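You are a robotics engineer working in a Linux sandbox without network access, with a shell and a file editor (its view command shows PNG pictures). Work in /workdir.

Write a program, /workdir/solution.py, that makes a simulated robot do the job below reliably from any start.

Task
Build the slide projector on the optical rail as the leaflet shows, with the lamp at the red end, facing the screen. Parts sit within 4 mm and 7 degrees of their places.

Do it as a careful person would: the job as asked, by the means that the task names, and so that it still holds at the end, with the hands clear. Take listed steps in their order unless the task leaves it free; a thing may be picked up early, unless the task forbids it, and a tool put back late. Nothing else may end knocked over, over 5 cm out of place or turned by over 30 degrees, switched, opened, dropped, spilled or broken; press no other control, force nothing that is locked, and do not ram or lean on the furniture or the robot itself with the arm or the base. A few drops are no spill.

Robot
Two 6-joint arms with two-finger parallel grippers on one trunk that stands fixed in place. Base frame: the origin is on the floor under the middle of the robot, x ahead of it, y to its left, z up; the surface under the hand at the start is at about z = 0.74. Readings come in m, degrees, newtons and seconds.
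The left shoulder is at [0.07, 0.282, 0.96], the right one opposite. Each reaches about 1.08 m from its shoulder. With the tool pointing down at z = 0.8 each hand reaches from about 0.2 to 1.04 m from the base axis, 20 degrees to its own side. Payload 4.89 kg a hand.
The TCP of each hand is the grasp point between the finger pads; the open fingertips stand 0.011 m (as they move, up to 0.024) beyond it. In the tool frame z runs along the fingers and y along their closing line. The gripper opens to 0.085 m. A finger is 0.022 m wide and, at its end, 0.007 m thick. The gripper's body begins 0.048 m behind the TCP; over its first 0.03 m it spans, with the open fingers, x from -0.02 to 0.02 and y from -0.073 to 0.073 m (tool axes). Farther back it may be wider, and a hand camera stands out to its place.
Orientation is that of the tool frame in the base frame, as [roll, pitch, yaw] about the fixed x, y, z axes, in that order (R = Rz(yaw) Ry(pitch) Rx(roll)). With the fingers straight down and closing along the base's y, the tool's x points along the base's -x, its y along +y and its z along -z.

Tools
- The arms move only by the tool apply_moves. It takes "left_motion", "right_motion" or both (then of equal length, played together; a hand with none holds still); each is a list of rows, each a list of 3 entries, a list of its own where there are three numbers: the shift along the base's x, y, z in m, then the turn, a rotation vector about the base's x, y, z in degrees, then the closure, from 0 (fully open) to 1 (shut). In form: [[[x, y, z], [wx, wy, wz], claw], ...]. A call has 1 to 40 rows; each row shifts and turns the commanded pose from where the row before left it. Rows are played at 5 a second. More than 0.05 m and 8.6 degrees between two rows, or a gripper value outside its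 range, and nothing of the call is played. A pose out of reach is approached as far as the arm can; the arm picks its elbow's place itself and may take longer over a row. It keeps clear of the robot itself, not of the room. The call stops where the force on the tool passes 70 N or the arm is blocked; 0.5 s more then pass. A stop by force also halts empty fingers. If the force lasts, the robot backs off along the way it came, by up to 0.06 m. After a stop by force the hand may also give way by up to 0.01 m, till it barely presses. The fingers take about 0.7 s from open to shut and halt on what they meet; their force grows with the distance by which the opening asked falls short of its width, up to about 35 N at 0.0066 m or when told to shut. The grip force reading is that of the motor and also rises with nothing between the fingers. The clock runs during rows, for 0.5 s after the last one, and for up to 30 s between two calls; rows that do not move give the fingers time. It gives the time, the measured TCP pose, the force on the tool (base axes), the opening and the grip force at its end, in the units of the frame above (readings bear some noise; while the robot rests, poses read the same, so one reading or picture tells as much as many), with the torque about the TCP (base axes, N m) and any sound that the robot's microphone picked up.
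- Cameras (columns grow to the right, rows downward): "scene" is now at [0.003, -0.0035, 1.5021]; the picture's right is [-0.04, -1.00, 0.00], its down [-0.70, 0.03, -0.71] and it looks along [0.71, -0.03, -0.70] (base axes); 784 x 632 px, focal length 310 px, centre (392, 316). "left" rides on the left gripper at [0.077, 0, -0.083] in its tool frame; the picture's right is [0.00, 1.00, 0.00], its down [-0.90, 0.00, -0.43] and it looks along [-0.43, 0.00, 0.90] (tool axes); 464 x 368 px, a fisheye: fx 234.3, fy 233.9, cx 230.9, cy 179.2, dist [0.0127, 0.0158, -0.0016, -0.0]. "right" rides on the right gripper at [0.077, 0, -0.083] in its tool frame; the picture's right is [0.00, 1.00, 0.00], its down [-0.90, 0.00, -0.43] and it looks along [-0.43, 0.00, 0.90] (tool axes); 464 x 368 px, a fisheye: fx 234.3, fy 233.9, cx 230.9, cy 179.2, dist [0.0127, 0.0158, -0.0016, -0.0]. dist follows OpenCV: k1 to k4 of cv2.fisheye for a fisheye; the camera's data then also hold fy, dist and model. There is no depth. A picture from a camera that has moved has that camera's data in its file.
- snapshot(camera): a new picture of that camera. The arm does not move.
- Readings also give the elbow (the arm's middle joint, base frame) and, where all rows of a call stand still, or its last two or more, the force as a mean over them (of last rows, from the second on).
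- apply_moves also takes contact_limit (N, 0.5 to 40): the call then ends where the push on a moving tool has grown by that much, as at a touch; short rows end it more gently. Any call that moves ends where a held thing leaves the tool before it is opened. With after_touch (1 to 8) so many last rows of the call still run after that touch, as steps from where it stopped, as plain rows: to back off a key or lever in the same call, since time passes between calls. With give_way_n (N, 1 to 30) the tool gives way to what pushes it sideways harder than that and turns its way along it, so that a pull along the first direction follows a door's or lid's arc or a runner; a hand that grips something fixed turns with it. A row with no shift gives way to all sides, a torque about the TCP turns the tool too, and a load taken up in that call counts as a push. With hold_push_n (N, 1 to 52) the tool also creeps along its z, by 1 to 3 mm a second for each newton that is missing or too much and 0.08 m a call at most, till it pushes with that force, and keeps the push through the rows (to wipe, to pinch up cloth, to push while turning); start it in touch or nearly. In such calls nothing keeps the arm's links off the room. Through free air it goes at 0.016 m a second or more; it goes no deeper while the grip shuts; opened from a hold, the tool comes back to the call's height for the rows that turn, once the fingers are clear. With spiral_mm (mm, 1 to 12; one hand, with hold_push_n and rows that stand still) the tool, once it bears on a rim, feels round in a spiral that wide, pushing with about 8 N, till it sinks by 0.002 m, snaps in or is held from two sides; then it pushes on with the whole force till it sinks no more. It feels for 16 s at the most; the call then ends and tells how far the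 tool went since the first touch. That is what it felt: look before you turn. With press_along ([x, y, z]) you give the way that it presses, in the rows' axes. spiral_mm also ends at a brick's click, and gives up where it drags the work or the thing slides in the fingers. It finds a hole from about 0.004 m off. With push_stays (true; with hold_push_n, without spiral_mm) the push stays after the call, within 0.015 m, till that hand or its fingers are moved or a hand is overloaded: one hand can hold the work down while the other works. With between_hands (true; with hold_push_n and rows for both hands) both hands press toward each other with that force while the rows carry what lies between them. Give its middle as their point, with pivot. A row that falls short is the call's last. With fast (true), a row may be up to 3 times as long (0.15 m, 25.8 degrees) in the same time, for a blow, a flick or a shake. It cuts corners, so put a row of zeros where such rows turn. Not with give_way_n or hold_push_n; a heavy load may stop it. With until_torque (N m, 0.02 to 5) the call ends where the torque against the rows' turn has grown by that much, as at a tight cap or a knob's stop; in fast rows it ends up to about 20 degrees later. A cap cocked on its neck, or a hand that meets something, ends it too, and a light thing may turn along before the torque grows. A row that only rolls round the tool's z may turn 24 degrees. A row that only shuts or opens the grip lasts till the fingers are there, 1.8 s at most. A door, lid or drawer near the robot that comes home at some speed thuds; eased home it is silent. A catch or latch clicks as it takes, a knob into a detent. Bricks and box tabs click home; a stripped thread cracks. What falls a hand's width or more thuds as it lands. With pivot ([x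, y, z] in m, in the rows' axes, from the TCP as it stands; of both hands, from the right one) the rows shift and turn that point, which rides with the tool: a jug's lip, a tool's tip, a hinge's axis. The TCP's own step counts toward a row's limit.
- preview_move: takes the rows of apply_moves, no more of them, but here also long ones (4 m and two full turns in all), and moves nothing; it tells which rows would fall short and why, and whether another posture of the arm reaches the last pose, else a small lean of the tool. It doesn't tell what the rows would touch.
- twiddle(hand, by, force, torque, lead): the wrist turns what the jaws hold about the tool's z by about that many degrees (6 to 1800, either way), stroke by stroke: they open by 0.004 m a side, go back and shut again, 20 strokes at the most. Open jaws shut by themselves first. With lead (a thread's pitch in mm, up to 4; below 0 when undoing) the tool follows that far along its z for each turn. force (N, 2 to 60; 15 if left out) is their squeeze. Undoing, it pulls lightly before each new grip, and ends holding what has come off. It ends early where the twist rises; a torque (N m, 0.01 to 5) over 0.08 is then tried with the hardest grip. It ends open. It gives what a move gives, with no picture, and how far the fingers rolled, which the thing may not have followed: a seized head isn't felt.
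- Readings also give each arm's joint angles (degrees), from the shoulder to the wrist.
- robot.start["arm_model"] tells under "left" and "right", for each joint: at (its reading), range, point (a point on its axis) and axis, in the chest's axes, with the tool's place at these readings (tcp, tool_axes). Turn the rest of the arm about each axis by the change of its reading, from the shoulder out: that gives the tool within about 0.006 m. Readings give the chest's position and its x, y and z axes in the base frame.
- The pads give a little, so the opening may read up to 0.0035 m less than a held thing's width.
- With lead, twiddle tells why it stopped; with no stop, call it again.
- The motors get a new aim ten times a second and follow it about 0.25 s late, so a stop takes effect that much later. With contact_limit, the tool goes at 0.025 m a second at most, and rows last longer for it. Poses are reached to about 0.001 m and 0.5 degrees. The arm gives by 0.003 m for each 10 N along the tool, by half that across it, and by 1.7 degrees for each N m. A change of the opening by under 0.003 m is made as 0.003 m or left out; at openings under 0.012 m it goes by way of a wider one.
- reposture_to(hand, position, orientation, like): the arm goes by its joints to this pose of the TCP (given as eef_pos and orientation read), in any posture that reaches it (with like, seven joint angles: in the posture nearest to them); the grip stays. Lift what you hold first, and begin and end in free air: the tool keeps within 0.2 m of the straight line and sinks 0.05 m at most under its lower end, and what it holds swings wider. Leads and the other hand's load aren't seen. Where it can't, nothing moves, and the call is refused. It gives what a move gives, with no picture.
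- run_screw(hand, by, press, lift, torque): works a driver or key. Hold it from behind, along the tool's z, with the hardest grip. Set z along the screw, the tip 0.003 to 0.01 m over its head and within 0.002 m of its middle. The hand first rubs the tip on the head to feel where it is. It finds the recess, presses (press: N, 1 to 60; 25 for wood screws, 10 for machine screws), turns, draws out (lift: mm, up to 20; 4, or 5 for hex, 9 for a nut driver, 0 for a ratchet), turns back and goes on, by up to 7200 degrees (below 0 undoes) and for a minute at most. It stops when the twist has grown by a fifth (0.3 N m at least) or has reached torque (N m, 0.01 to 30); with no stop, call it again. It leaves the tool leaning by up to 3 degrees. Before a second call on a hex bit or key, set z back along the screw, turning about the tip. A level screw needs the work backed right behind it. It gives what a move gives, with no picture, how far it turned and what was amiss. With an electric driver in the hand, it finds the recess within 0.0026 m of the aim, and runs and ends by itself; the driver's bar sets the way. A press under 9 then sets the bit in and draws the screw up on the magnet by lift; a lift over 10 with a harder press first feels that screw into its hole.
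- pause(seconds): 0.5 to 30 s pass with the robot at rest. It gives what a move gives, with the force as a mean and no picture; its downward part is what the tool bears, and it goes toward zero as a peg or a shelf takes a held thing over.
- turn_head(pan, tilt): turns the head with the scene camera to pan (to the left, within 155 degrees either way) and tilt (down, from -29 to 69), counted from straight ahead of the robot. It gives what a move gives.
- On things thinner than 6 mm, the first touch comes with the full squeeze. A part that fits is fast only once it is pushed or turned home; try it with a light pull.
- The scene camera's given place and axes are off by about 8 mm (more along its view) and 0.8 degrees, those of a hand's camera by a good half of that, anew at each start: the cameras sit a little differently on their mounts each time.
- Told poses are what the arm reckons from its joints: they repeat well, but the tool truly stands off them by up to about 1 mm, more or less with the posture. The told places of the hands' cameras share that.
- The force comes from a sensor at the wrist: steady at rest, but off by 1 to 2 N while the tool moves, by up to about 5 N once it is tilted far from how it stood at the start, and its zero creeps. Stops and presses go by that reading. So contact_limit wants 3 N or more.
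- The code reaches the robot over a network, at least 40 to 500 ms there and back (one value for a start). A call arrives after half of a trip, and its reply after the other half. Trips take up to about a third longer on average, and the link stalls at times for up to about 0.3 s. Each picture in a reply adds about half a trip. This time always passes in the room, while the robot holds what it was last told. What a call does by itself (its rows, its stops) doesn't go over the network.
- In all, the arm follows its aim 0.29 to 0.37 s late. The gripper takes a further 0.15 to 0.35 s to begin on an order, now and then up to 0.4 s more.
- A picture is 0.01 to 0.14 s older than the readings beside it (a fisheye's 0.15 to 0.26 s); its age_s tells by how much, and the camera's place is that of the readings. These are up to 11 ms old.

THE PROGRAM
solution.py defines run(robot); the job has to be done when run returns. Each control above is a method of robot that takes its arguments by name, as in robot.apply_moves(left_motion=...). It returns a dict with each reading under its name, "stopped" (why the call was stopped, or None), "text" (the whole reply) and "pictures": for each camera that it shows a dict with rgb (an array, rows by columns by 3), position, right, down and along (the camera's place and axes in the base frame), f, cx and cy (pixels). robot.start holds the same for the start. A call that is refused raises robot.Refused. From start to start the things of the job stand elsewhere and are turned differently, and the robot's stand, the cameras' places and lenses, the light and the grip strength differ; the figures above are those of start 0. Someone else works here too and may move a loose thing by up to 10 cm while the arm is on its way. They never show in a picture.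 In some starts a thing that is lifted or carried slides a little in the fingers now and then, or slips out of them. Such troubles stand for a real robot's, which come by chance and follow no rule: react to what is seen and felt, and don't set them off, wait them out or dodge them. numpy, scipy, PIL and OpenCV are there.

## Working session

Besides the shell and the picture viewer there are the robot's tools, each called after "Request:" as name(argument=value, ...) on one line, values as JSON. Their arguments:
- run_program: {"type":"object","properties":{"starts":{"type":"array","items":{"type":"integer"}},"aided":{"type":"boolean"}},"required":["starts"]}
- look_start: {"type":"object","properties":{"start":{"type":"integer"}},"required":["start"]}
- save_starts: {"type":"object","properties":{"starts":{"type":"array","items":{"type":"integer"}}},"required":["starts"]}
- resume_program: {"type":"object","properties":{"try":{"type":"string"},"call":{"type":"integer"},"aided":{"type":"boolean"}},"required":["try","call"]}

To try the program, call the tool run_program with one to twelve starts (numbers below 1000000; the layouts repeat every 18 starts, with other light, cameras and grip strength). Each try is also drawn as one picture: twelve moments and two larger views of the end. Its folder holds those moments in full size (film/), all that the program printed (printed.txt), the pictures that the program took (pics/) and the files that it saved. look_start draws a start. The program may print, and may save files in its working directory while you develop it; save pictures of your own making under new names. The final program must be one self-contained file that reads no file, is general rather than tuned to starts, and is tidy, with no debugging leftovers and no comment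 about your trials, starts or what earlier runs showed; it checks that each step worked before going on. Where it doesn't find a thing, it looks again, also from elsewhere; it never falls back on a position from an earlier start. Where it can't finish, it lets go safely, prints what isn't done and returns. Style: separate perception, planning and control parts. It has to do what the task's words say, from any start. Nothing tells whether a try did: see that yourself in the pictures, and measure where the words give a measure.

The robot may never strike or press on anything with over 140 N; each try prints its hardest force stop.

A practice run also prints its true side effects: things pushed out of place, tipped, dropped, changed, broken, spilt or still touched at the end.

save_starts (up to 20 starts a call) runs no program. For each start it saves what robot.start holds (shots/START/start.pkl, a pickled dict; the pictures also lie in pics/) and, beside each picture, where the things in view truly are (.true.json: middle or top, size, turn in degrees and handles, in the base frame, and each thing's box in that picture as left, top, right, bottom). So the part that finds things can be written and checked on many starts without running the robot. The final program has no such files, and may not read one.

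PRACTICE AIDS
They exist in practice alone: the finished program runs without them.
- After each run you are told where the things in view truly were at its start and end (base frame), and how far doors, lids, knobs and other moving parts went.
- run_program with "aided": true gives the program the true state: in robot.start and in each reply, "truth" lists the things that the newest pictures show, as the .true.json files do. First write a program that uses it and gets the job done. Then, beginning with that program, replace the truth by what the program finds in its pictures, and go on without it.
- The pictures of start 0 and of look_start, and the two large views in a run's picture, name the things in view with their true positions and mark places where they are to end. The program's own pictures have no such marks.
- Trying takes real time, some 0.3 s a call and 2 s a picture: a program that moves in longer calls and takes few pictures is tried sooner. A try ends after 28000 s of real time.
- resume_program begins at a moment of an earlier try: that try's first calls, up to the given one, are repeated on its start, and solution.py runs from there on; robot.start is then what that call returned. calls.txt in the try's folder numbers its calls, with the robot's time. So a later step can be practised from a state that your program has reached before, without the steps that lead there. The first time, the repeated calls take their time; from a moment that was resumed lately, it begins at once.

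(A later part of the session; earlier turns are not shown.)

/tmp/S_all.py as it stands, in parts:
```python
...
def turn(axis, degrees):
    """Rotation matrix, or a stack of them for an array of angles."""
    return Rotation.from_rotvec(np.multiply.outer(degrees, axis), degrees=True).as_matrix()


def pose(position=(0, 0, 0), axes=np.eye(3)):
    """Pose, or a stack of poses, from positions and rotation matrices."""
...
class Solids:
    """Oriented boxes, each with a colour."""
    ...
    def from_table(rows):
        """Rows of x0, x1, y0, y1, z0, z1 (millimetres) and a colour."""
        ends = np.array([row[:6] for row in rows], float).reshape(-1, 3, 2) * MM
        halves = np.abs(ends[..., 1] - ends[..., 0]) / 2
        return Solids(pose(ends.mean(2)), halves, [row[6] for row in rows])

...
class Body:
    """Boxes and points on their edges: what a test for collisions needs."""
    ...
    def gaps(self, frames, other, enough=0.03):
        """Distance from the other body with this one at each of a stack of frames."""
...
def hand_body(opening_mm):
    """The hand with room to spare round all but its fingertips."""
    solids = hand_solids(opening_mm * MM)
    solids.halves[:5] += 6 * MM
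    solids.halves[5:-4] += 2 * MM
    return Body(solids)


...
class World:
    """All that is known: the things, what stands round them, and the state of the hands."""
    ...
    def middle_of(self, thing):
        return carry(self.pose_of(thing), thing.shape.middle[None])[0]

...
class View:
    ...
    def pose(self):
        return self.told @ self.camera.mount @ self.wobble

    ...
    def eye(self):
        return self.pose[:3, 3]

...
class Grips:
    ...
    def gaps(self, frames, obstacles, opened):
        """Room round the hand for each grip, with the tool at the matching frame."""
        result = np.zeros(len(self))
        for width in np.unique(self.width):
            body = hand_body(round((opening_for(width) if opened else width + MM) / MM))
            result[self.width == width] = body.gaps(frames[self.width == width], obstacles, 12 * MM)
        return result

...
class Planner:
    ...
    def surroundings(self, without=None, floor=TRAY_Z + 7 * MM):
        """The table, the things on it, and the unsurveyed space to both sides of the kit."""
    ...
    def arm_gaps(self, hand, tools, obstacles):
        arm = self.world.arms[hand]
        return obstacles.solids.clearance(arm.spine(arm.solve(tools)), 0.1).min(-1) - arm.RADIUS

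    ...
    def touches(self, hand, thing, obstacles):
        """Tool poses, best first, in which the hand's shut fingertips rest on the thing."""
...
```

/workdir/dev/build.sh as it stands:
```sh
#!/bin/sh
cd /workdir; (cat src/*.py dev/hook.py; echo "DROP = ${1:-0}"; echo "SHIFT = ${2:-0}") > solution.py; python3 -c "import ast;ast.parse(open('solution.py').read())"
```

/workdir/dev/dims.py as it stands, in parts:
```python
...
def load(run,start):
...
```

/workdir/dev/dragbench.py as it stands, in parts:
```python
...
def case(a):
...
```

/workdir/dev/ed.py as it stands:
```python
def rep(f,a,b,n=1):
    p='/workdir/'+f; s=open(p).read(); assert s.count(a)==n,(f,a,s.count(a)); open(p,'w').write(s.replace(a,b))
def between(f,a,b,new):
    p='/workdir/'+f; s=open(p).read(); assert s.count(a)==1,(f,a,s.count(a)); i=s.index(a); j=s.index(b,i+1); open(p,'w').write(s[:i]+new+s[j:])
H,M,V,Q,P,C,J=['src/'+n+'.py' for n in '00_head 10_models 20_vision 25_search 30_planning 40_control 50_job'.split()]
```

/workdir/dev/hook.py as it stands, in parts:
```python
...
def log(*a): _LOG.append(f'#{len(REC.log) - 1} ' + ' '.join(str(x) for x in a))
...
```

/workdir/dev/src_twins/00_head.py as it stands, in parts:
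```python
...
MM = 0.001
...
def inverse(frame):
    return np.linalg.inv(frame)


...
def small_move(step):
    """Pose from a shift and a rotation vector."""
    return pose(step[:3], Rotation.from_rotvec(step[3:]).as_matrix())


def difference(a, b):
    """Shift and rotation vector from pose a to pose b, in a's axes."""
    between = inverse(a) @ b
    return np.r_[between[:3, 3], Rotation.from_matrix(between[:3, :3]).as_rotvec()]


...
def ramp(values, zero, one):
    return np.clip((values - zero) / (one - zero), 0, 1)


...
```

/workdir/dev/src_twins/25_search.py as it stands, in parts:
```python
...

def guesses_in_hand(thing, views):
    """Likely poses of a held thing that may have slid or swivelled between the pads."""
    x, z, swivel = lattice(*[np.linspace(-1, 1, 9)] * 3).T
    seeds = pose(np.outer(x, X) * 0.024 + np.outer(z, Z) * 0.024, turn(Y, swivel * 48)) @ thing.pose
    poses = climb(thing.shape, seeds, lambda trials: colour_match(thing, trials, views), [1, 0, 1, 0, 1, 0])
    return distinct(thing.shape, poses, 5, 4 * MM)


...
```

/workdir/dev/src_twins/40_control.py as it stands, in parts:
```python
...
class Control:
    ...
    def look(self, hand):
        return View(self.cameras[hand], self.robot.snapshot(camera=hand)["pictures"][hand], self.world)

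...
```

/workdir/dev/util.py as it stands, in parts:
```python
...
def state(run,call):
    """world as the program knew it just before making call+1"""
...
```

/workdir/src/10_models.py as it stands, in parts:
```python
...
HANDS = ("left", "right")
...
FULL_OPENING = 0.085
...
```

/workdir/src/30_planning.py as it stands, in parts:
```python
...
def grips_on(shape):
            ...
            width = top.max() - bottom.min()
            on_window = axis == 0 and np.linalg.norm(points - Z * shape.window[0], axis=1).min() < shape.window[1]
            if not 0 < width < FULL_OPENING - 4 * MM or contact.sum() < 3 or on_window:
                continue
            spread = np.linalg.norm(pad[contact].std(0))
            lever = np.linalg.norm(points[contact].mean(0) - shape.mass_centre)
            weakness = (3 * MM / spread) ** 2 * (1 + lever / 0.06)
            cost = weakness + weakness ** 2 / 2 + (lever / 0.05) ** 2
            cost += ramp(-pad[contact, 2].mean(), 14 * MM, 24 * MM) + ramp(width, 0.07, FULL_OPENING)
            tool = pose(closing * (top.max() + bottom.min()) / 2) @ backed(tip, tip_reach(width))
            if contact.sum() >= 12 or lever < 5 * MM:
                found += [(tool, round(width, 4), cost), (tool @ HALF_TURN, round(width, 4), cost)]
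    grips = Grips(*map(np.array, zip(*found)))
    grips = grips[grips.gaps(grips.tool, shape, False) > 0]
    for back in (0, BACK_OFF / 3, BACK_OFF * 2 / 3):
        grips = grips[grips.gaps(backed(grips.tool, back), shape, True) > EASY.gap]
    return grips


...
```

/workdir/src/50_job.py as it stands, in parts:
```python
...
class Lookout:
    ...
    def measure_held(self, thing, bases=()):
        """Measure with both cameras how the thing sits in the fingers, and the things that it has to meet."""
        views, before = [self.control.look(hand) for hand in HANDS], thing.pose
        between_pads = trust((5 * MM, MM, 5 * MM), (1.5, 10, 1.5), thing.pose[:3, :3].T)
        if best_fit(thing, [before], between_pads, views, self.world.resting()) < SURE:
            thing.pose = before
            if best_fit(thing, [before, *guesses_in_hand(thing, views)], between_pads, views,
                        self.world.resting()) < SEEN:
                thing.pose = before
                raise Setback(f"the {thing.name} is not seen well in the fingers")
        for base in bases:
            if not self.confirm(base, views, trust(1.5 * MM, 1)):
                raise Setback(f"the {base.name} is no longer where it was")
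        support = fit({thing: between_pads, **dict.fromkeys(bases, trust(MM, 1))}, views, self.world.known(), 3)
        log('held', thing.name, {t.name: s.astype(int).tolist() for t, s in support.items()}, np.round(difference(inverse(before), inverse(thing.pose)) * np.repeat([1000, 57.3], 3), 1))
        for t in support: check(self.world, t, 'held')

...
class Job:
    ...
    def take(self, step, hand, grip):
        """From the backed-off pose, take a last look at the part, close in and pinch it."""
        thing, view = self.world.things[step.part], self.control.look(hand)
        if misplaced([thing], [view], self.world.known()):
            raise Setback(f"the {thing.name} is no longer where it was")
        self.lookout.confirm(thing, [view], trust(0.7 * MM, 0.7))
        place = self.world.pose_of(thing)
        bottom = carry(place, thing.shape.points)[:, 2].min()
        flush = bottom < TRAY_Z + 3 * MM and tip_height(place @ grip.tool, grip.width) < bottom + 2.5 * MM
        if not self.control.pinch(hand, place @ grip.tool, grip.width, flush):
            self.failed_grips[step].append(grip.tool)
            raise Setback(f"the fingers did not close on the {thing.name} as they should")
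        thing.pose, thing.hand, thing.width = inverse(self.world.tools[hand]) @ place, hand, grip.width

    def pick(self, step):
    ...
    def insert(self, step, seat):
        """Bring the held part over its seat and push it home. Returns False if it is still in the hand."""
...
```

```bash
cd /workdir; python3 - <<'E'
import glob,re,numpy as np
np.set_printoptions(precision=1,suppress=True)
G=[]
for f in sorted(glob.glob('runs/01[4-7]*/log.txt')+glob.glob('runs/02*/log.txt')):
    cur=None
    for l in open(f):
        m=re.match(r'#(\d+) grasp \w+ ([\d.]+)',l)
        if m: cur=[f[5:-8],m[1],float(m[2]),[]]; G.append(cur)
        m=re.match(r'#\d+ held (.*?) \{.*\} \[(.*)\]',l)
        if m and cur: cur[3].append(np.array(m[2].split(),float)[[1,3,5]]); cur.append(m[1])
G=[g for g in G if g[3]]
first=np.array([g[3][0] for g in G]); sec=np.array([g[3][1] for g in G if len(g[3])>1]); cum=np.array([np.sum(g[3],0) for g in G])
print(len(G))
for n,a in (('first',first),('second',sec),('cum',cum)): print(n,*np.percentile(abs(a),[50,90,99],axis=0))
for g,c in zip(G,cum):
    if (abs(c)>[2,3.5,3.5]).any(): print(g[0],g[1],g[2],g[4],*g[3][:4])
E
```

```text
315
first [0.5 0.2 0.2] [1.1 0.7 0.6] [1.6 1.2 1.1]
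second [0.2 0.1 0.1] [0.5 0.5 0.4] [1.5 1.3 1.1]
cum [0.4 0.3 0.2] [1.1 0.8 0.7] [1.7 1.4 1.4]
016_start120 371 0.004 lens [-1.   0.5 -0.1] [-1.2 -1.   1.6]
```

```bash
cd /workdir; sed -n 276,288p runs/027_start2018/calls.txt | tr '\n' ';'; echo; sed -n 306,320p runs/027_start2018/calls.txt | tr '\n' ';'; cat > solution.py <<'E'
def run(robot):
    s=robot.start
    print(s['stopped'], {k:s[k] for k in s if k.endswith(('opening','force','eef_pos','orientation'))})
    robot.snapshot(camera='left'); robot.snapshot(camera='right')
E
```

```text
276 756.6 s apply_moves;277 756.7 s snapshot;278 758.1 s apply_moves;279 761.7 s apply_moves;280 764.1 s apply_moves;281 766.5 s apply_moves;282 768.8 s apply_moves;283 775.6 s apply_moves;284 777.4 s apply_moves;285 781.8 s apply_moves;286 786.1 s apply_moves;287 786.2 s snapshot;288 790.2 s apply_moves;
306 844.1 s apply_moves;307 844.2 s snapshot;308 845.6 s apply_moves;309 849.2 s apply_moves;310 852.0 s apply_moves;311 854.1 s apply_moves;312 856.5 s apply_moves;313 863.3 s apply_moves;314 865.3 s apply_moves;315 866.9 s apply_moves;316 873.3 s apply_moves;317 875.6 s apply_moves;318 879.9 s apply_moves;319 880.0 s snapshot;320 884.1 s apply_moves;
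```

Request:
resume_program(try="027_start2018", call=280)

```text
start 2018: the program ran to its end; ended at 765 s after 2 calls; force stops 0; side effects: op slide is still touched; picture: runs/029_start2018/film.png
truly, at the start (base frame, m): optical rail middle [0.92, 0.112, 0.766], turned 169.0 degrees; projector lamp middle [0.934, 0.323, 0.796], turned -88.0 degrees; slot holder middle [0.804, 0.319, 0.793], turned -88.0 degrees; slot holder middle [0.93, 0.425, 0.793], turned -88.0 degrees; projection screen middle [0.8, 0.419, 0.807], turned -88.0 degrees; colour filter middle [0.839, -0.244, 0.776], turned -91.0 degrees; arrow slide middle [0.838, -0.309, 0.776], turned -91.0 degrees; mounted lens middle [0.84, -0.179, 0.776], turned -91.0 degrees; empty can middle [0.46, -0.61, 0.957], turned 180.0 degrees; empty can middle [0.545, -0.61, 0.957], turned 180.0 degrees; optics post tray middle [0.872, 0.372, 0.753], turned -88.0 degrees
truly, at the end (base frame, m): optical rail middle [0.92, 0.112, 0.766], turned 169.0 degrees; projector lamp middle [1.041, 0.089, 0.815], turned 169.0 degrees; slot holder middle [0.876, 0.12, 0.812], turned 169.0 degrees; slot holder middle [0.955, 0.106, 0.812], turned 170.0 degrees; projection screen middle [0.788, 0.137, 0.826], turned 169.0 degrees; colour filter middle [1.022, 0.093, 0.851], turned -11.0 degrees; arrow slide middle [0.86, -0.019, 0.882], turned -96.0 degrees; mounted lens middle [0.84, -0.178, 0.776], turned -91.0 degrees; optics mount tray middle [0.879, -0.244, 0.751], turned -91.0 degrees; optics leaflet middle [1.217, 0.066, 0.873], turned -94.0 degrees; optics post tray middle [0.872, 0.372, 0.753], turned -88.0 degrees
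truly, parts that move: sandwich press switch turns from -7 (shut) to 7 (open) degrees: -7 at the start, -7 to -7 on the way, -7 at the end; black player clock key slides from 0 (shut) to 3 (open) mm: -0 at the start, -0 to -0 on the way, -0 at the end; clock reset key slides from 0 (shut) to 3 (open) mm: -0 at the start, -0 to -0 on the way, -0 at the end
None {'left_eef_pos': [0.8635, 0.0034, 0.898], 'left_orientation': [168.0, 32.0, 65.6], 'left_force': [-1.0, 0.7, 1.7], 'left_mean force': [-1.89, 0.99, 0.89], 'left_opening': 0.0, 'left_gripper_force': 19.1, 'right_eef_pos': [0.8461, -0.0452, 0.9059], 'right_orientation': [-165.1, 47.5, -97.4], 'right_force': [0.5, -1.3, -2.3], 'right_mean force': [1.02, -1.44, -1.7], 'right_opening': 0.0501, 'right_gripper_force': 29.1}
```

```bash
cd /workdir; ls runs/029_start2018/pics | grep png | tail -3; python3 - <<'E'
import cv2,glob,numpy as np
F=sorted(glob.glob('runs/029_start2018/pics/*t.png'))[-2:]
cv2.imwrite('v/a.png',np.hstack([cv2.imread(f) for f in F]))
E
sed -n 1,94p src/30_planning.py | sed -n 60,94p; grep -n "def best_grip" -A62 src/30_planning.py | cut -d- -f2- | tail -56
```

```text
326_left.png
327_right.png

    def costing(self, extra):
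        """Those that remain possible with the extra cost, cheapest first."""
        cost = self.cost + extra
        return Grips(self.tool, self.width, cost)[np.argsort(cost)[:np.isfinite(cost).sum()]]

    def gaps(self, frames, obstacles, opened):
        """Room round the hand for each grip, with the tool at the matching frame."""
        result = np.zeros(len(self))
        for width in np.unique(self.width):
            body = hand_body(round((opening_for(width) if opened else width + MM) / MM))
            result[self.width == width] = body.gaps(frames[self.width == width], obstacles, 12 * MM)
        return result

    def with_room(self, part_pose, obstacles, opened, back, least):
        gaps = self.gaps(backed(part_pose @ self.tool, back), obstacles, opened)
        return self.costing(np.where(gaps < least, np.inf, 0.3 * ramp(gaps, least + 4 * MM, least)))


@lru_cache(maxsize=None)
def grips_on(shape):
    """All pinches in which the pads meet opposite faces; a wide contact near the weight is cheap."""
    pad = lattice(np.linspace(-10.3, 10.3, 14), [0], np.linspace(-36.7, -0.7, 25)) * MM
    centres, halves = shape.solids.frames[:, :3, 3], shape.solids.halves
    found, tip_places = [], np.array([(0, 0, 1.2), (0, 0, 5), (0, 0, 11), (-10.2, 0, 0.9), (10.2, 0, 0.9)]) * MM
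    for (axis, spot), tip_place in itertools.product(shape.spots, tip_places):
        closing = np.eye(3)[axis]
        axes = turn(closing, np.arange(0, 360, 10)) @ np.roll(np.eye(3), axis - 1, 0)
        tips = pose(np.array(spot) * MM, axes) @ pose(tip_place)
        touched = carry(tips, pad)
        covered = (np.abs(touched[:, :, None] - centres) * (1 - closing) <= halves).all(-1)
        high = np.where(covered, (centres + halves)[:, axis], -1).max(-1)
        low = np.where(covered, (centres - halves)[:, axis], 1).min(-1)
        for tip, points, top, bottom in zip(tips, touched, high, low):
            contact = (top > top.max() - 1e-4) & (bottom < bottom.min() + 1e-4)
            starts = {thing.hand: self.present_grip(thing)}
        else:
            source = self.source(thing)
            for hand, seat in itertools.product(HANDS, seats):
                options += [(g.cost, hand, g) for g in self.usable(hand, grips, [source, seat], 20, slack)[:1]]
            if any(cost < 7 for cost, _, _ in options):
                return min(options, key=lambda option: option[0])[1:]
            starts = {hand: self.usable(hand, grips, [source], 200, slack) for hand in HANDS}
        ends = {hand: sum((self.usable(hand, grips, [seat], 120, slack) for seat in seats), grips[:0])
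                for hand in HANDS}
        for twice in (False, True):
            for hand, firsts in starts.items():
                seconds, lasts = (grips.costing(0)[:1500], ends[hand]) if twice else (ends[OTHER[hand]], None)
                for cost, first, second in self.chains(thing, hand, firsts, seconds, lasts):
                    cost += 6 if twice else 3
                    options.append((cost, OTHER[hand], second) if thing.hand else (cost, hand, first))
            if any(cost < 13 for cost, _, _ in options):
                break
        return min(options, key=lambda option: option[0])[1:] if options else None

    def chains(self, thing, hand, firsts, seconds, lasts):
        """The best way to pass the part from a first grip to a second and, with lasts, back again."""
        if not len(firsts) or (lasts is not None and not len(lasts)):
            return []
        found = []
        for second in seconds:
            partners = [self.partners(second, firsts)]
            if lasts is not None and len(partners[0]):
                partners.append(self.partners(second, lasts))
            if all(map(len, partners)):
                found.append((second.cost + sum(p.cost[0] for p in partners), second, [p[0] for p in partners]))
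            if len(found) >= 60:
                break
        best = []
        for cost, second, partners in sorted(found, key=lambda chain: chain[0]):
            meetings = [self.meeting(thing, {hand: grip, OTHER[hand]: second}) for grip in partners]
            if all(meetings):
                best.append((cost + sum(effort for effort, _ in meetings) / 2, partners[0], second))
            if len(best) >= 3:
                break
        return best

    @staticmethod
    def partners(grip, others, least=5 * MM):
        """Those of the other grips that leave room for this one; the hands meet best at a right angle."""
        cosine = others.tool[:, :3, 2] @ grip.tool[:3, 2]
        others = others.costing(np.where(abs(cosine + 0.15) < 0.8 - 40 * least, 5 * cosine ** 2, np.inf))
        shut = hand_body(round(grip.width / MM)).at(grip.tool)
        opened = hand_body(round(opening_for(grip.width) / MM))
        for first in range(0, len(others), 30):
            batch = others[first:first + 30].with_room(np.eye(4), shut, False, 0, least)
            for back in (0, BACK_OFF / 3, BACK_OFF):
                batch = batch.with_room(np.eye(4), shut, True, back, least)
                batch = batch.with_room(np.eye(4), opened.at(backed(grip.tool, back)), False, 0, least)
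            if len(batch):
                return batch
```

View /workdir/v/a.png

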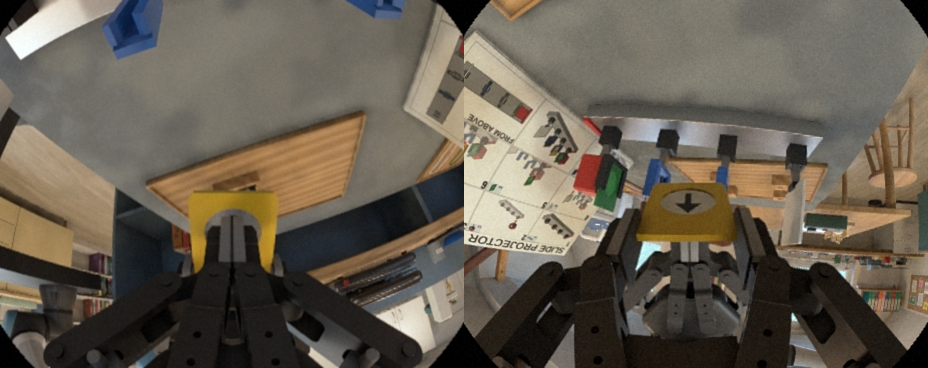

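```bash
cd /workdir; sed -n 113,124p src/10_models.py; grep -n "def small_move" -A3 src/00_head.py; grep -n "def ramp" -A3 src/00_head.py; grep -n "\.width" src/40_control.py src/50_job.py | grep -i thing; python3 - <<'E'
import sys; sys.path.insert(0,'dev')
from ed import *
rep(P,'''            cost += ramp(-pad[contact, 2].mean(), 14 * MM, 24 * MM) + ramp(width, 0.07, FULL_OPENING)
''','''            cost += ramp(-pad[contact, 2].mean(), 14 * MM, 24 * MM) + ramp(width, 0.07, FULL_OPENING)
            cost += ramp(-pad[contact, 2].min(), 9 * MM, 2 * MM)
''')
rep(P,"a wide contact near the weight is cheap.","a wide, deep contact near the weight is cheap.")
rep(Q,'''def guesses_in_hand(thing, views):
''','''def squared_up(thing):
    """The pose nearest to a held thing's present one in which it lies flat and centred between the pads."""
    return small_move(difference(np.eye(4), thing.pose @ thing.grip) * [1, 0, 1, 0, 1, 0]) @ inverse(thing.grip)


def guesses_in_hand(thing, views):
''')
rep(J,"views, before = [self.control.look(hand) for hand in HANDS], thing.pose","views, before = [self.control.look(hand) for hand in HANDS], squared_up(thing)")
rep(J,'''        thing.pose, thing.hand, thing.width = inverse(self.world.tools[hand]) @ place, hand, grip.width
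''','''        thing.pose, thing.hand = inverse(self.world.tools[hand]) @ place, hand
        thing.grip, thing.width = grip.tool, grip.width
''')
E
```

```text
@dataclass(eq=False)
class Thing:
    """A part in the room. While a hand holds it, its pose is in that hand's tool frame."""
    name: str
    shape: Shape
    pose: np.ndarray = None
    hand: str = None
    width: float = 0.0              # between the fingers that hold it
    lost_at: np.ndarray = None      # where it last slipped out of them


def tip_reach(opening):
56:def small_move(step):
57-    """Pose from a shift and a rotation vector."""
58-    return pose(step[:3], Rotation.from_rotvec(step[3:]).as_matrix())
59-
77:def ramp(values, zero, one):
78-    return np.clip((values - zero) / (one - zero), 0, 1)
79-
80-
src/40_control.py:170:        self.let_go(hand, max(thing.width, self.world.openings[hand]))
src/50_job.py:302:        thing.pose, thing.hand, thing.width = inverse(self.world.tools[hand]) @ place, hand, grip.width
src/50_job.py:327:        giver, width = thing.hand, thing.width
src/50_job.py:380:        control.let_go(hand, thing.width)
```

```bash
cd /workdir; python3 - <<'E'
import sys; sys.path.insert(0,'dev')
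from ed import *
rep(M,'''    width: float = 0.0              # between the fingers that hold it
''','''    grip: np.ndarray = None         # the tool's pose on it when it was taken
    width: float = 0.0              # between the fingers that hold it
''')
E
grep -n "Thing(" src/*.py | cut -c1-140; sh dev/build.sh; cd dev; OMP_NUM_THREADS=1 OPENBLAS_NUM_THREADS=1 python3 dragbench.py 2 24
```

```text
src/10_models.py:238:        self.things = {name: Thing(name, shape) for name, shape in shapes.items()}
src/10_models.py:239:        self.trays, self.done = [Thing("tray", shape) for shape in TRAYS], set()
src/25_search.py:132:    return [Thing("stand", t.shape.stand, t.pose) for t in things
15 360 direct 287 dragged 66 failed 7 max cpu 8.989144000000003
[('108', 600, 1.05, -0.02, 0), ('100', 210, 0.93, -0.37, 0), ('102', 512, 1.06, -0.06, 0), ('102', 912, 1.1, -0.2, 0), ('102', 1712, 1.09, -0.25, 0), ('102', 1812, 1.04, -0.13, 6), ('2018', 1602, 1.12, -0.3, 0)]
```

Request:
resume_program(try="028_start2018", call=320, aided=true)

```text
start 2018: the program ran to its end; ended at 2054 s after 371 calls; force stops 0; side effects: none; picture: runs/030_start2018/film.png
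truly, at the start (base frame, m): optical rail middle [0.92, 0.112, 0.766], turned 169.0 degrees; projector lamp middle [0.934, 0.323, 0.796], turned -88.0 degrees; slot holder middle [0.804, 0.319, 0.793], turned -88.0 degrees; slot holder middle [0.93, 0.425, 0.793], turned -88.0 degrees; projection screen middle [0.8, 0.419, 0.807], turned -88.0 degrees; colour filter middle [0.839, -0.244, 0.776], turned -91.0 degrees; arrow slide middle [0.838, -0.309, 0.776], turned -91.0 degrees; mounted lens middle [0.84, -0.179, 0.776], turned -91.0 degrees; empty can middle [0.46, -0.61, 0.957], turned 180.0 degrees; empty can middle [0.545, -0.61, 0.957], turned 180.0 degrees; optics post tray middle [0.872, 0.372, 0.753], turned -88.0 degrees
truly, at the end (base frame, m): optical rail middle [0.92, 0.112, 0.766], turned 169.0 degrees; projector lamp middle [1.04, 0.089, 0.815], turned 168.0 degrees; slot holder middle [0.876, 0.121, 0.812], turned -11.0 degrees; slot holder middle [0.954, 0.106, 0.812], turned 169.0 degrees; projection screen middle [0.788, 0.136, 0.826], turned 169.0 degrees; colour filter middle [1.02, 0.094, 0.851], turned 167.0 degrees; arrow slide middle [1.07, -0.101, 0.742], turned -109.0 degrees; mounted lens middle [0.84, -0.179, 0.776], turned -91.0 degrees; empty can middle [0.46, -0.61, 0.957], turned 180.0 degrees; empty can middle [0.545, -0.61, 0.957], turned 180.0 degrees
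truly, parts that move: sandwich press switch turns from -7 (shut) to 7 (open) degrees: -7 at the start, -7 to -7 on the way, -7 at the end; black player clock key slides from 0 (shut) to 3 (open) mm: -0 at the start, -0 to -0 on the way, -0 at the end; clock reset key slides from 0 (shut) to 3 (open) mm: -0 at the start, -0 to -0 on the way, -0 at the end
Setback: the arrow slide lay where no grip leads it to its seat
Setback: the arrow slide lay where no grip leads it to its seat
Setback: the arrow slide lay where no grip leads it to its seat
Setback: the arrow slide lay where no grip leads it to its seat
Setback: the arrow slide lay where no grip leads it to its seat
Setback: the arrow slide lay where no grip leads it to its seat
Setback: the arrow slide lay where no grip leads it to its seat
Setback: the arrow slide lay where no grip leads it to its seat
Setback: the arrow slide lay where no grip leads it to its seat
Setback: the arrow slide lay where no grip leads it to its seat
Setback: the arrow slide lay where no grip leads it to its seat
Setback: the arrow slide lay where no grip leads it to its seat
Not done, not in place: arrow slide, lens
calls 372 pics 163 cpu 87 time 2054.0
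```

```bash
cd /workdir; tail -2 solution.py; ls runs/030_start2018; grep -a -E "drag|SETBACK|err inspect arrow" runs/030_start2018/log.txt | cut -c1-150 | head -9; grep -n "def drag" -A48 src/30_planning.py | cut -d- -f2- | head -24
```

```text
DROP = 0
SHIFT = 0
calls.txt
film
film.png
log.txt
pics
printed.txt
rec.0
rec.1
rec.2
solution.py
states.pkl
#95       err inspect arrow slide [ 0.4  0.6 -0.5] yaw 36.8 -109.0 tilt 90.2 90
#96 drag None
#96 SETBACK the arrow slide lay where no grip leads it to its seat
#120       err inspect arrow slide [ 1.1  0.7 -1.6] yaw -67.9 -109.0 tilt 89.5 90
#121 drag None
#121 SETBACK the arrow slide lay where no grip leads it to its seat
#145       err inspect arrow slide [ 0.9  0.7 -1. ] yaw -122.7 -109.0 tilt 89.7 90
#146 drag None
#146 SETBACK the arrow slide lay where no grip leads it to its seat
351:    def drag(self, thing):
        """Hand, tool pose and shift with which shut fingertips draw a fallen thing into the open, or None."""
        source, middle = self.source(thing), self.world.middle_of(thing)
        headings, lengths = lattice(np.arange(0, 360, 12), (0.02, 0.04, 0.08, 0.13)).T
        obstacles, options = self.surroundings(thing, floor=0), []
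        least = min(0, thing.shape.gaps(thing.pose[None], obstacles)[0]) - 0.5 * MM
        low, high = np.minimum(self.world.bench[0] - 0.02, middle), np.maximum(self.world.bench[1] + 0.02, middle)
        inward = np.array([self.world.bench[0][0], np.mean(self.world.bench, 0)[1], middle[2]])
        for shift in turn(Z, headings) @ X * lengths[:, None]:
            slide, end = pose(np.linspace(0, 1, 16)[:, None] * shift), middle + shift
            gaps = thing.shape.gaps(slide @ thing.pose, obstacles)
            if gaps.min() > least and end[0] > low[0] and low[1] < end[1] < high[1]:
                site = replace(source, pose=slide[-1] @ thing.pose)
                costs = [g.cost for h in HANDS for g in self.usable(h, grips_on(thing.shape), [site], 1, EASY)[:1]]
                options.append((min([20, *costs]) + 15 * np.linalg.norm(end - inward) - 15 * gaps[-1], slide))
        touches = {hand: self.touches(hand, thing, obstacles) for hand in HANDS}
        for (_, slide), hand in itertools.product(sorted(options, key=lambda option: option[0]), HANDS):
            moves = np.array([*slide[::3], raised(slide[-1], LIFT)])
            reached = np.isfinite(self.effort(hand, moves[:, None] @ touches[hand], TIGHT.strain))
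            tools = self.free_when_shut(hand, touches[hand][reached], moves, obstacles, 200)
            if len(tools):
                return hand, tools[0], slide[-1, :3, 3]
        return None
```

```bash
cd /workdir/dev; cat > d.py <<'E'
from util import *
for run,c in (('028_start2018',348),('030_start2018',96)):
    J=state(run,c); w,P=J.world,J.planner; t=w.things['arrow slide']
    print(run,'trays',[None if x.pose is None else (x.pose[:3,3],x.pose[:2,0]) for x in w.trays],'bench',w.bench,'leaf',w.things['leaflet'].pose[:3,3])
    ob=P.surroundings(t,floor=0); print(' gap',t.shape.gaps(t.pose[None],ob),{h:len(P.touches(h,t,ob)) for h in HANDS})
E
python3 d.py; grep -a "tray" ../runs/030_start2018/log.txt | head -5
```

```text
028_start2018 trays [(array([0.8737, 0.3738, 0.74  ]), array([ 0.0398, -0.9992])), (array([ 0.8793, -0.2439,  0.74  ]), array([-0.0198, -0.9998]))] bench (array([ 0.8002, -0.3081,  0.7664]), array([0.9344, 0.4262, 0.8076])) leaf [1.1204 0.0723 0.7444]
 gap [-0.0001] {'left': 0, 'right': 54}
030_start2018 trays [None, None] bench (array([ 0.7873, -0.1784,  0.7339]), array([1.0701, 0.1367, 0.8407])) leaf [1.1202 0.0723 0.735 ]
 gap [0.008] {'left': 0, 'right': 0}
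#139 confirm tray [1320. 1162.] 0.87 [2.4 0.3]
#164 confirm tray [1322. 1169.] 0.88 [2.5 0.4]
#189 confirm tray [1320. 1154.] 0.87 [2.6 0.4]
#214 confirm tray [1325. 1195.] 0.9 [2.8 0.5]
#239 confirm tray [1322. 1174.] 0.88 [2.4 0.4]
```

```bash
cd /workdir; python3 - <<'E'
import glob,pickle
n=0;bad=[]
for f in sorted(glob.glob('runs/01[4-7]*/states.pkl')+glob.glob('runs/028*/states.pkl')):
    S=pickle.load(open(f,'rb')); d=next(x for x in S if x['bench'] is not None); n+=1
    if any(p is None for p in d['trays']): bad.append((f,[p is None for p in d['trays']]))
print(n,bad)
E
sh dev/build.sh; cat >> solution.py <<'E'
def _bench(s):
    s.bench = (np.array([0.8002, -0.3081, 0.7664]), np.array([0.9344, 0.4262, 0.8076]))
    s.trays[0].pose = pose((0.8737, 0.3738, 0.74), turn(Z, -87.7)); s.trays[1].pose = pose((0.8793, -0.2439, 0.74), turn(Z, -91.1))
World.mark_bench = _bench
E
```

```text
33 []
```

Request:
resume_program(try="028_start2018", call=320, aided=true)

```text
start 2018: the program ran to its end; ended at 1636 s after 239 calls; force stops 0; side effects: none; picture: runs/031_start2018/film.png
truly, at the start (base frame, m): optical rail middle [0.92, 0.112, 0.766], turned 169.0 degrees; projector lamp middle [0.934, 0.323, 0.796], turned -88.0 degrees; slot holder middle [0.804, 0.319, 0.793], turned -88.0 degrees; slot holder middle [0.93, 0.425, 0.793], turned -88.0 degrees; projection screen middle [0.8, 0.419, 0.807], turned -88.0 degrees; colour filter middle [0.839, -0.244, 0.776], turned -91.0 degrees; arrow slide middle [0.838, -0.309, 0.776], turned -91.0 degrees; mounted lens middle [0.84, -0.179, 0.776], turned -91.0 degrees; empty can middle [0.46, -0.61, 0.957], turned 180.0 degrees; empty can middle [0.545, -0.61, 0.957], turned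 180.0 degrees; optics post tray middle [0.872, 0.372, 0.753], turned -88.0 degrees
truly, at the end (base frame, m): optical rail middle [0.92, 0.112, 0.766], turned 169.0 degrees; projector lamp middle [1.041, 0.089, 0.815], turned 168.0 degrees; slot holder middle [0.876, 0.12, 0.812], turned -11.0 degrees; slot holder middle [0.954, 0.106, 0.812], turned 170.0 degrees; projection screen middle [0.788, 0.136, 0.826], turned 169.0 degrees; colour filter middle [1.022, 0.093, 0.851], turned 167.0 degrees; arrow slide middle [0.954, 0.106, 0.851], turned 170.0 degrees; mounted lens middle [0.876, 0.12, 0.851], turned 169.0 degrees; empty can middle [0.46, -0.61, 0.957], turned 180.0 degrees; empty can middle [0.545, -0.61, 0.957], turned 180.0 degrees
truly, parts that move: sandwich press switch turns from -7 (shut) to 7 (open) degrees: -7 at the start, -7 to -7 on the way, -7 at the end
Setback: the arrow slide lay where no grip leads it to its seat
Setback: the arrow slide lay where no grip leads it to its seat
The projector is built.
calls 240 pics 89 cpu 56 time 1636.1
```

```bash
cd /workdir/dev; grep -a -E "drag|grip " ../runs/031_start2018/log.txt | cut -c1-130 | head -12; cat > d.py <<'E'
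from dragbench import *
import dragbench
keep=[]
_P=dragbench.Planner
class PP(_P):
    def __init__(s,w): super().__init__(w); keep.append(s)
dragbench.Planner=PP
run=[x for x in sorted(glob.glob('/workdir/runs/01[45]_start100/states.pkl'))][-1].split('/')[-2]
print(case((run,210))[2:]); P=keep[-1]; w=P.world; t=w.things['arrow slide']; ob=P.surroundings(t,floor=0)
print(w.middle_of(t),w.trays[1].pose[:3,3],w.bench,t.shape.gaps(t.pose[None],ob),{h:len(P.touches(h,t,ob)) for h in HANDS})
fl=Body(Solids.from_table([(0,1,0,1,0,1,'')]),np.zeros((0,3))); T=P.touches('right',t,fl); a,b=hand_body(0).gaps(T,ob),P.arm_gaps('right',T,ob); print(len(T),a.max(),b.max(),np.minimum(a,b).max())
E
python3 d.py
```

```text
#78 drag ('right', array([ 0.554 ,  0.1485, -0.8192]), array([-0.1052,  0.0764,  0.    ]))
#84 dragged [1.0, -2.1, 2.3] None
#85 SETBACK the arrow slide lay where no grip leads it to its seat
#116 drag ('left', array([ 0.2962, -0.171 , -0.9397]), array([-0.1272,  0.027 ,  0.    ]))
#122 dragged [-0.8, 0.9, 3.4] None
#123 SETBACK the arrow slide lay where no grip leads it to its seat
#153 grip right 0.05 [ 0.9848  0.     -0.1736] [-0.0216  0.      0.0244] 3.2326581375759695
#165 grip left 0.05 [-0.342   0.     -0.9397] [0.0068 0.     0.0646] 1.2141956225368458
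#201 grip left 0.004 [ 0.      0.6428 -0.766 ] [ 0.     -0.008   0.0666] 0.8958855042286062
(array([ 0.9277, -0.3745,  0.742 ]), 0, False, 1.35232049)
[ 0.9277 -0.3745  0.742 ] [ 0.8099 -0.2403  0.74  ] (array([ 0.7615, -0.3033,  0.7658]), array([0.9271, 0.4461, 0.8068])) [0.] {'left': 0, 'right': 80}
1800 0.011711428252890621 0.04000000000000001 0.010206364779504984
```

```bash
cd /workdir; python3 dev/final.py; cp solution.py dev/final_032.py; grep -n -E "open\(|pickle|truth|DROP|SHIFT" solution.py; python3 -c "import solution; print('imports')"
```

```text
once __len__
2014 lines False False
imports
```

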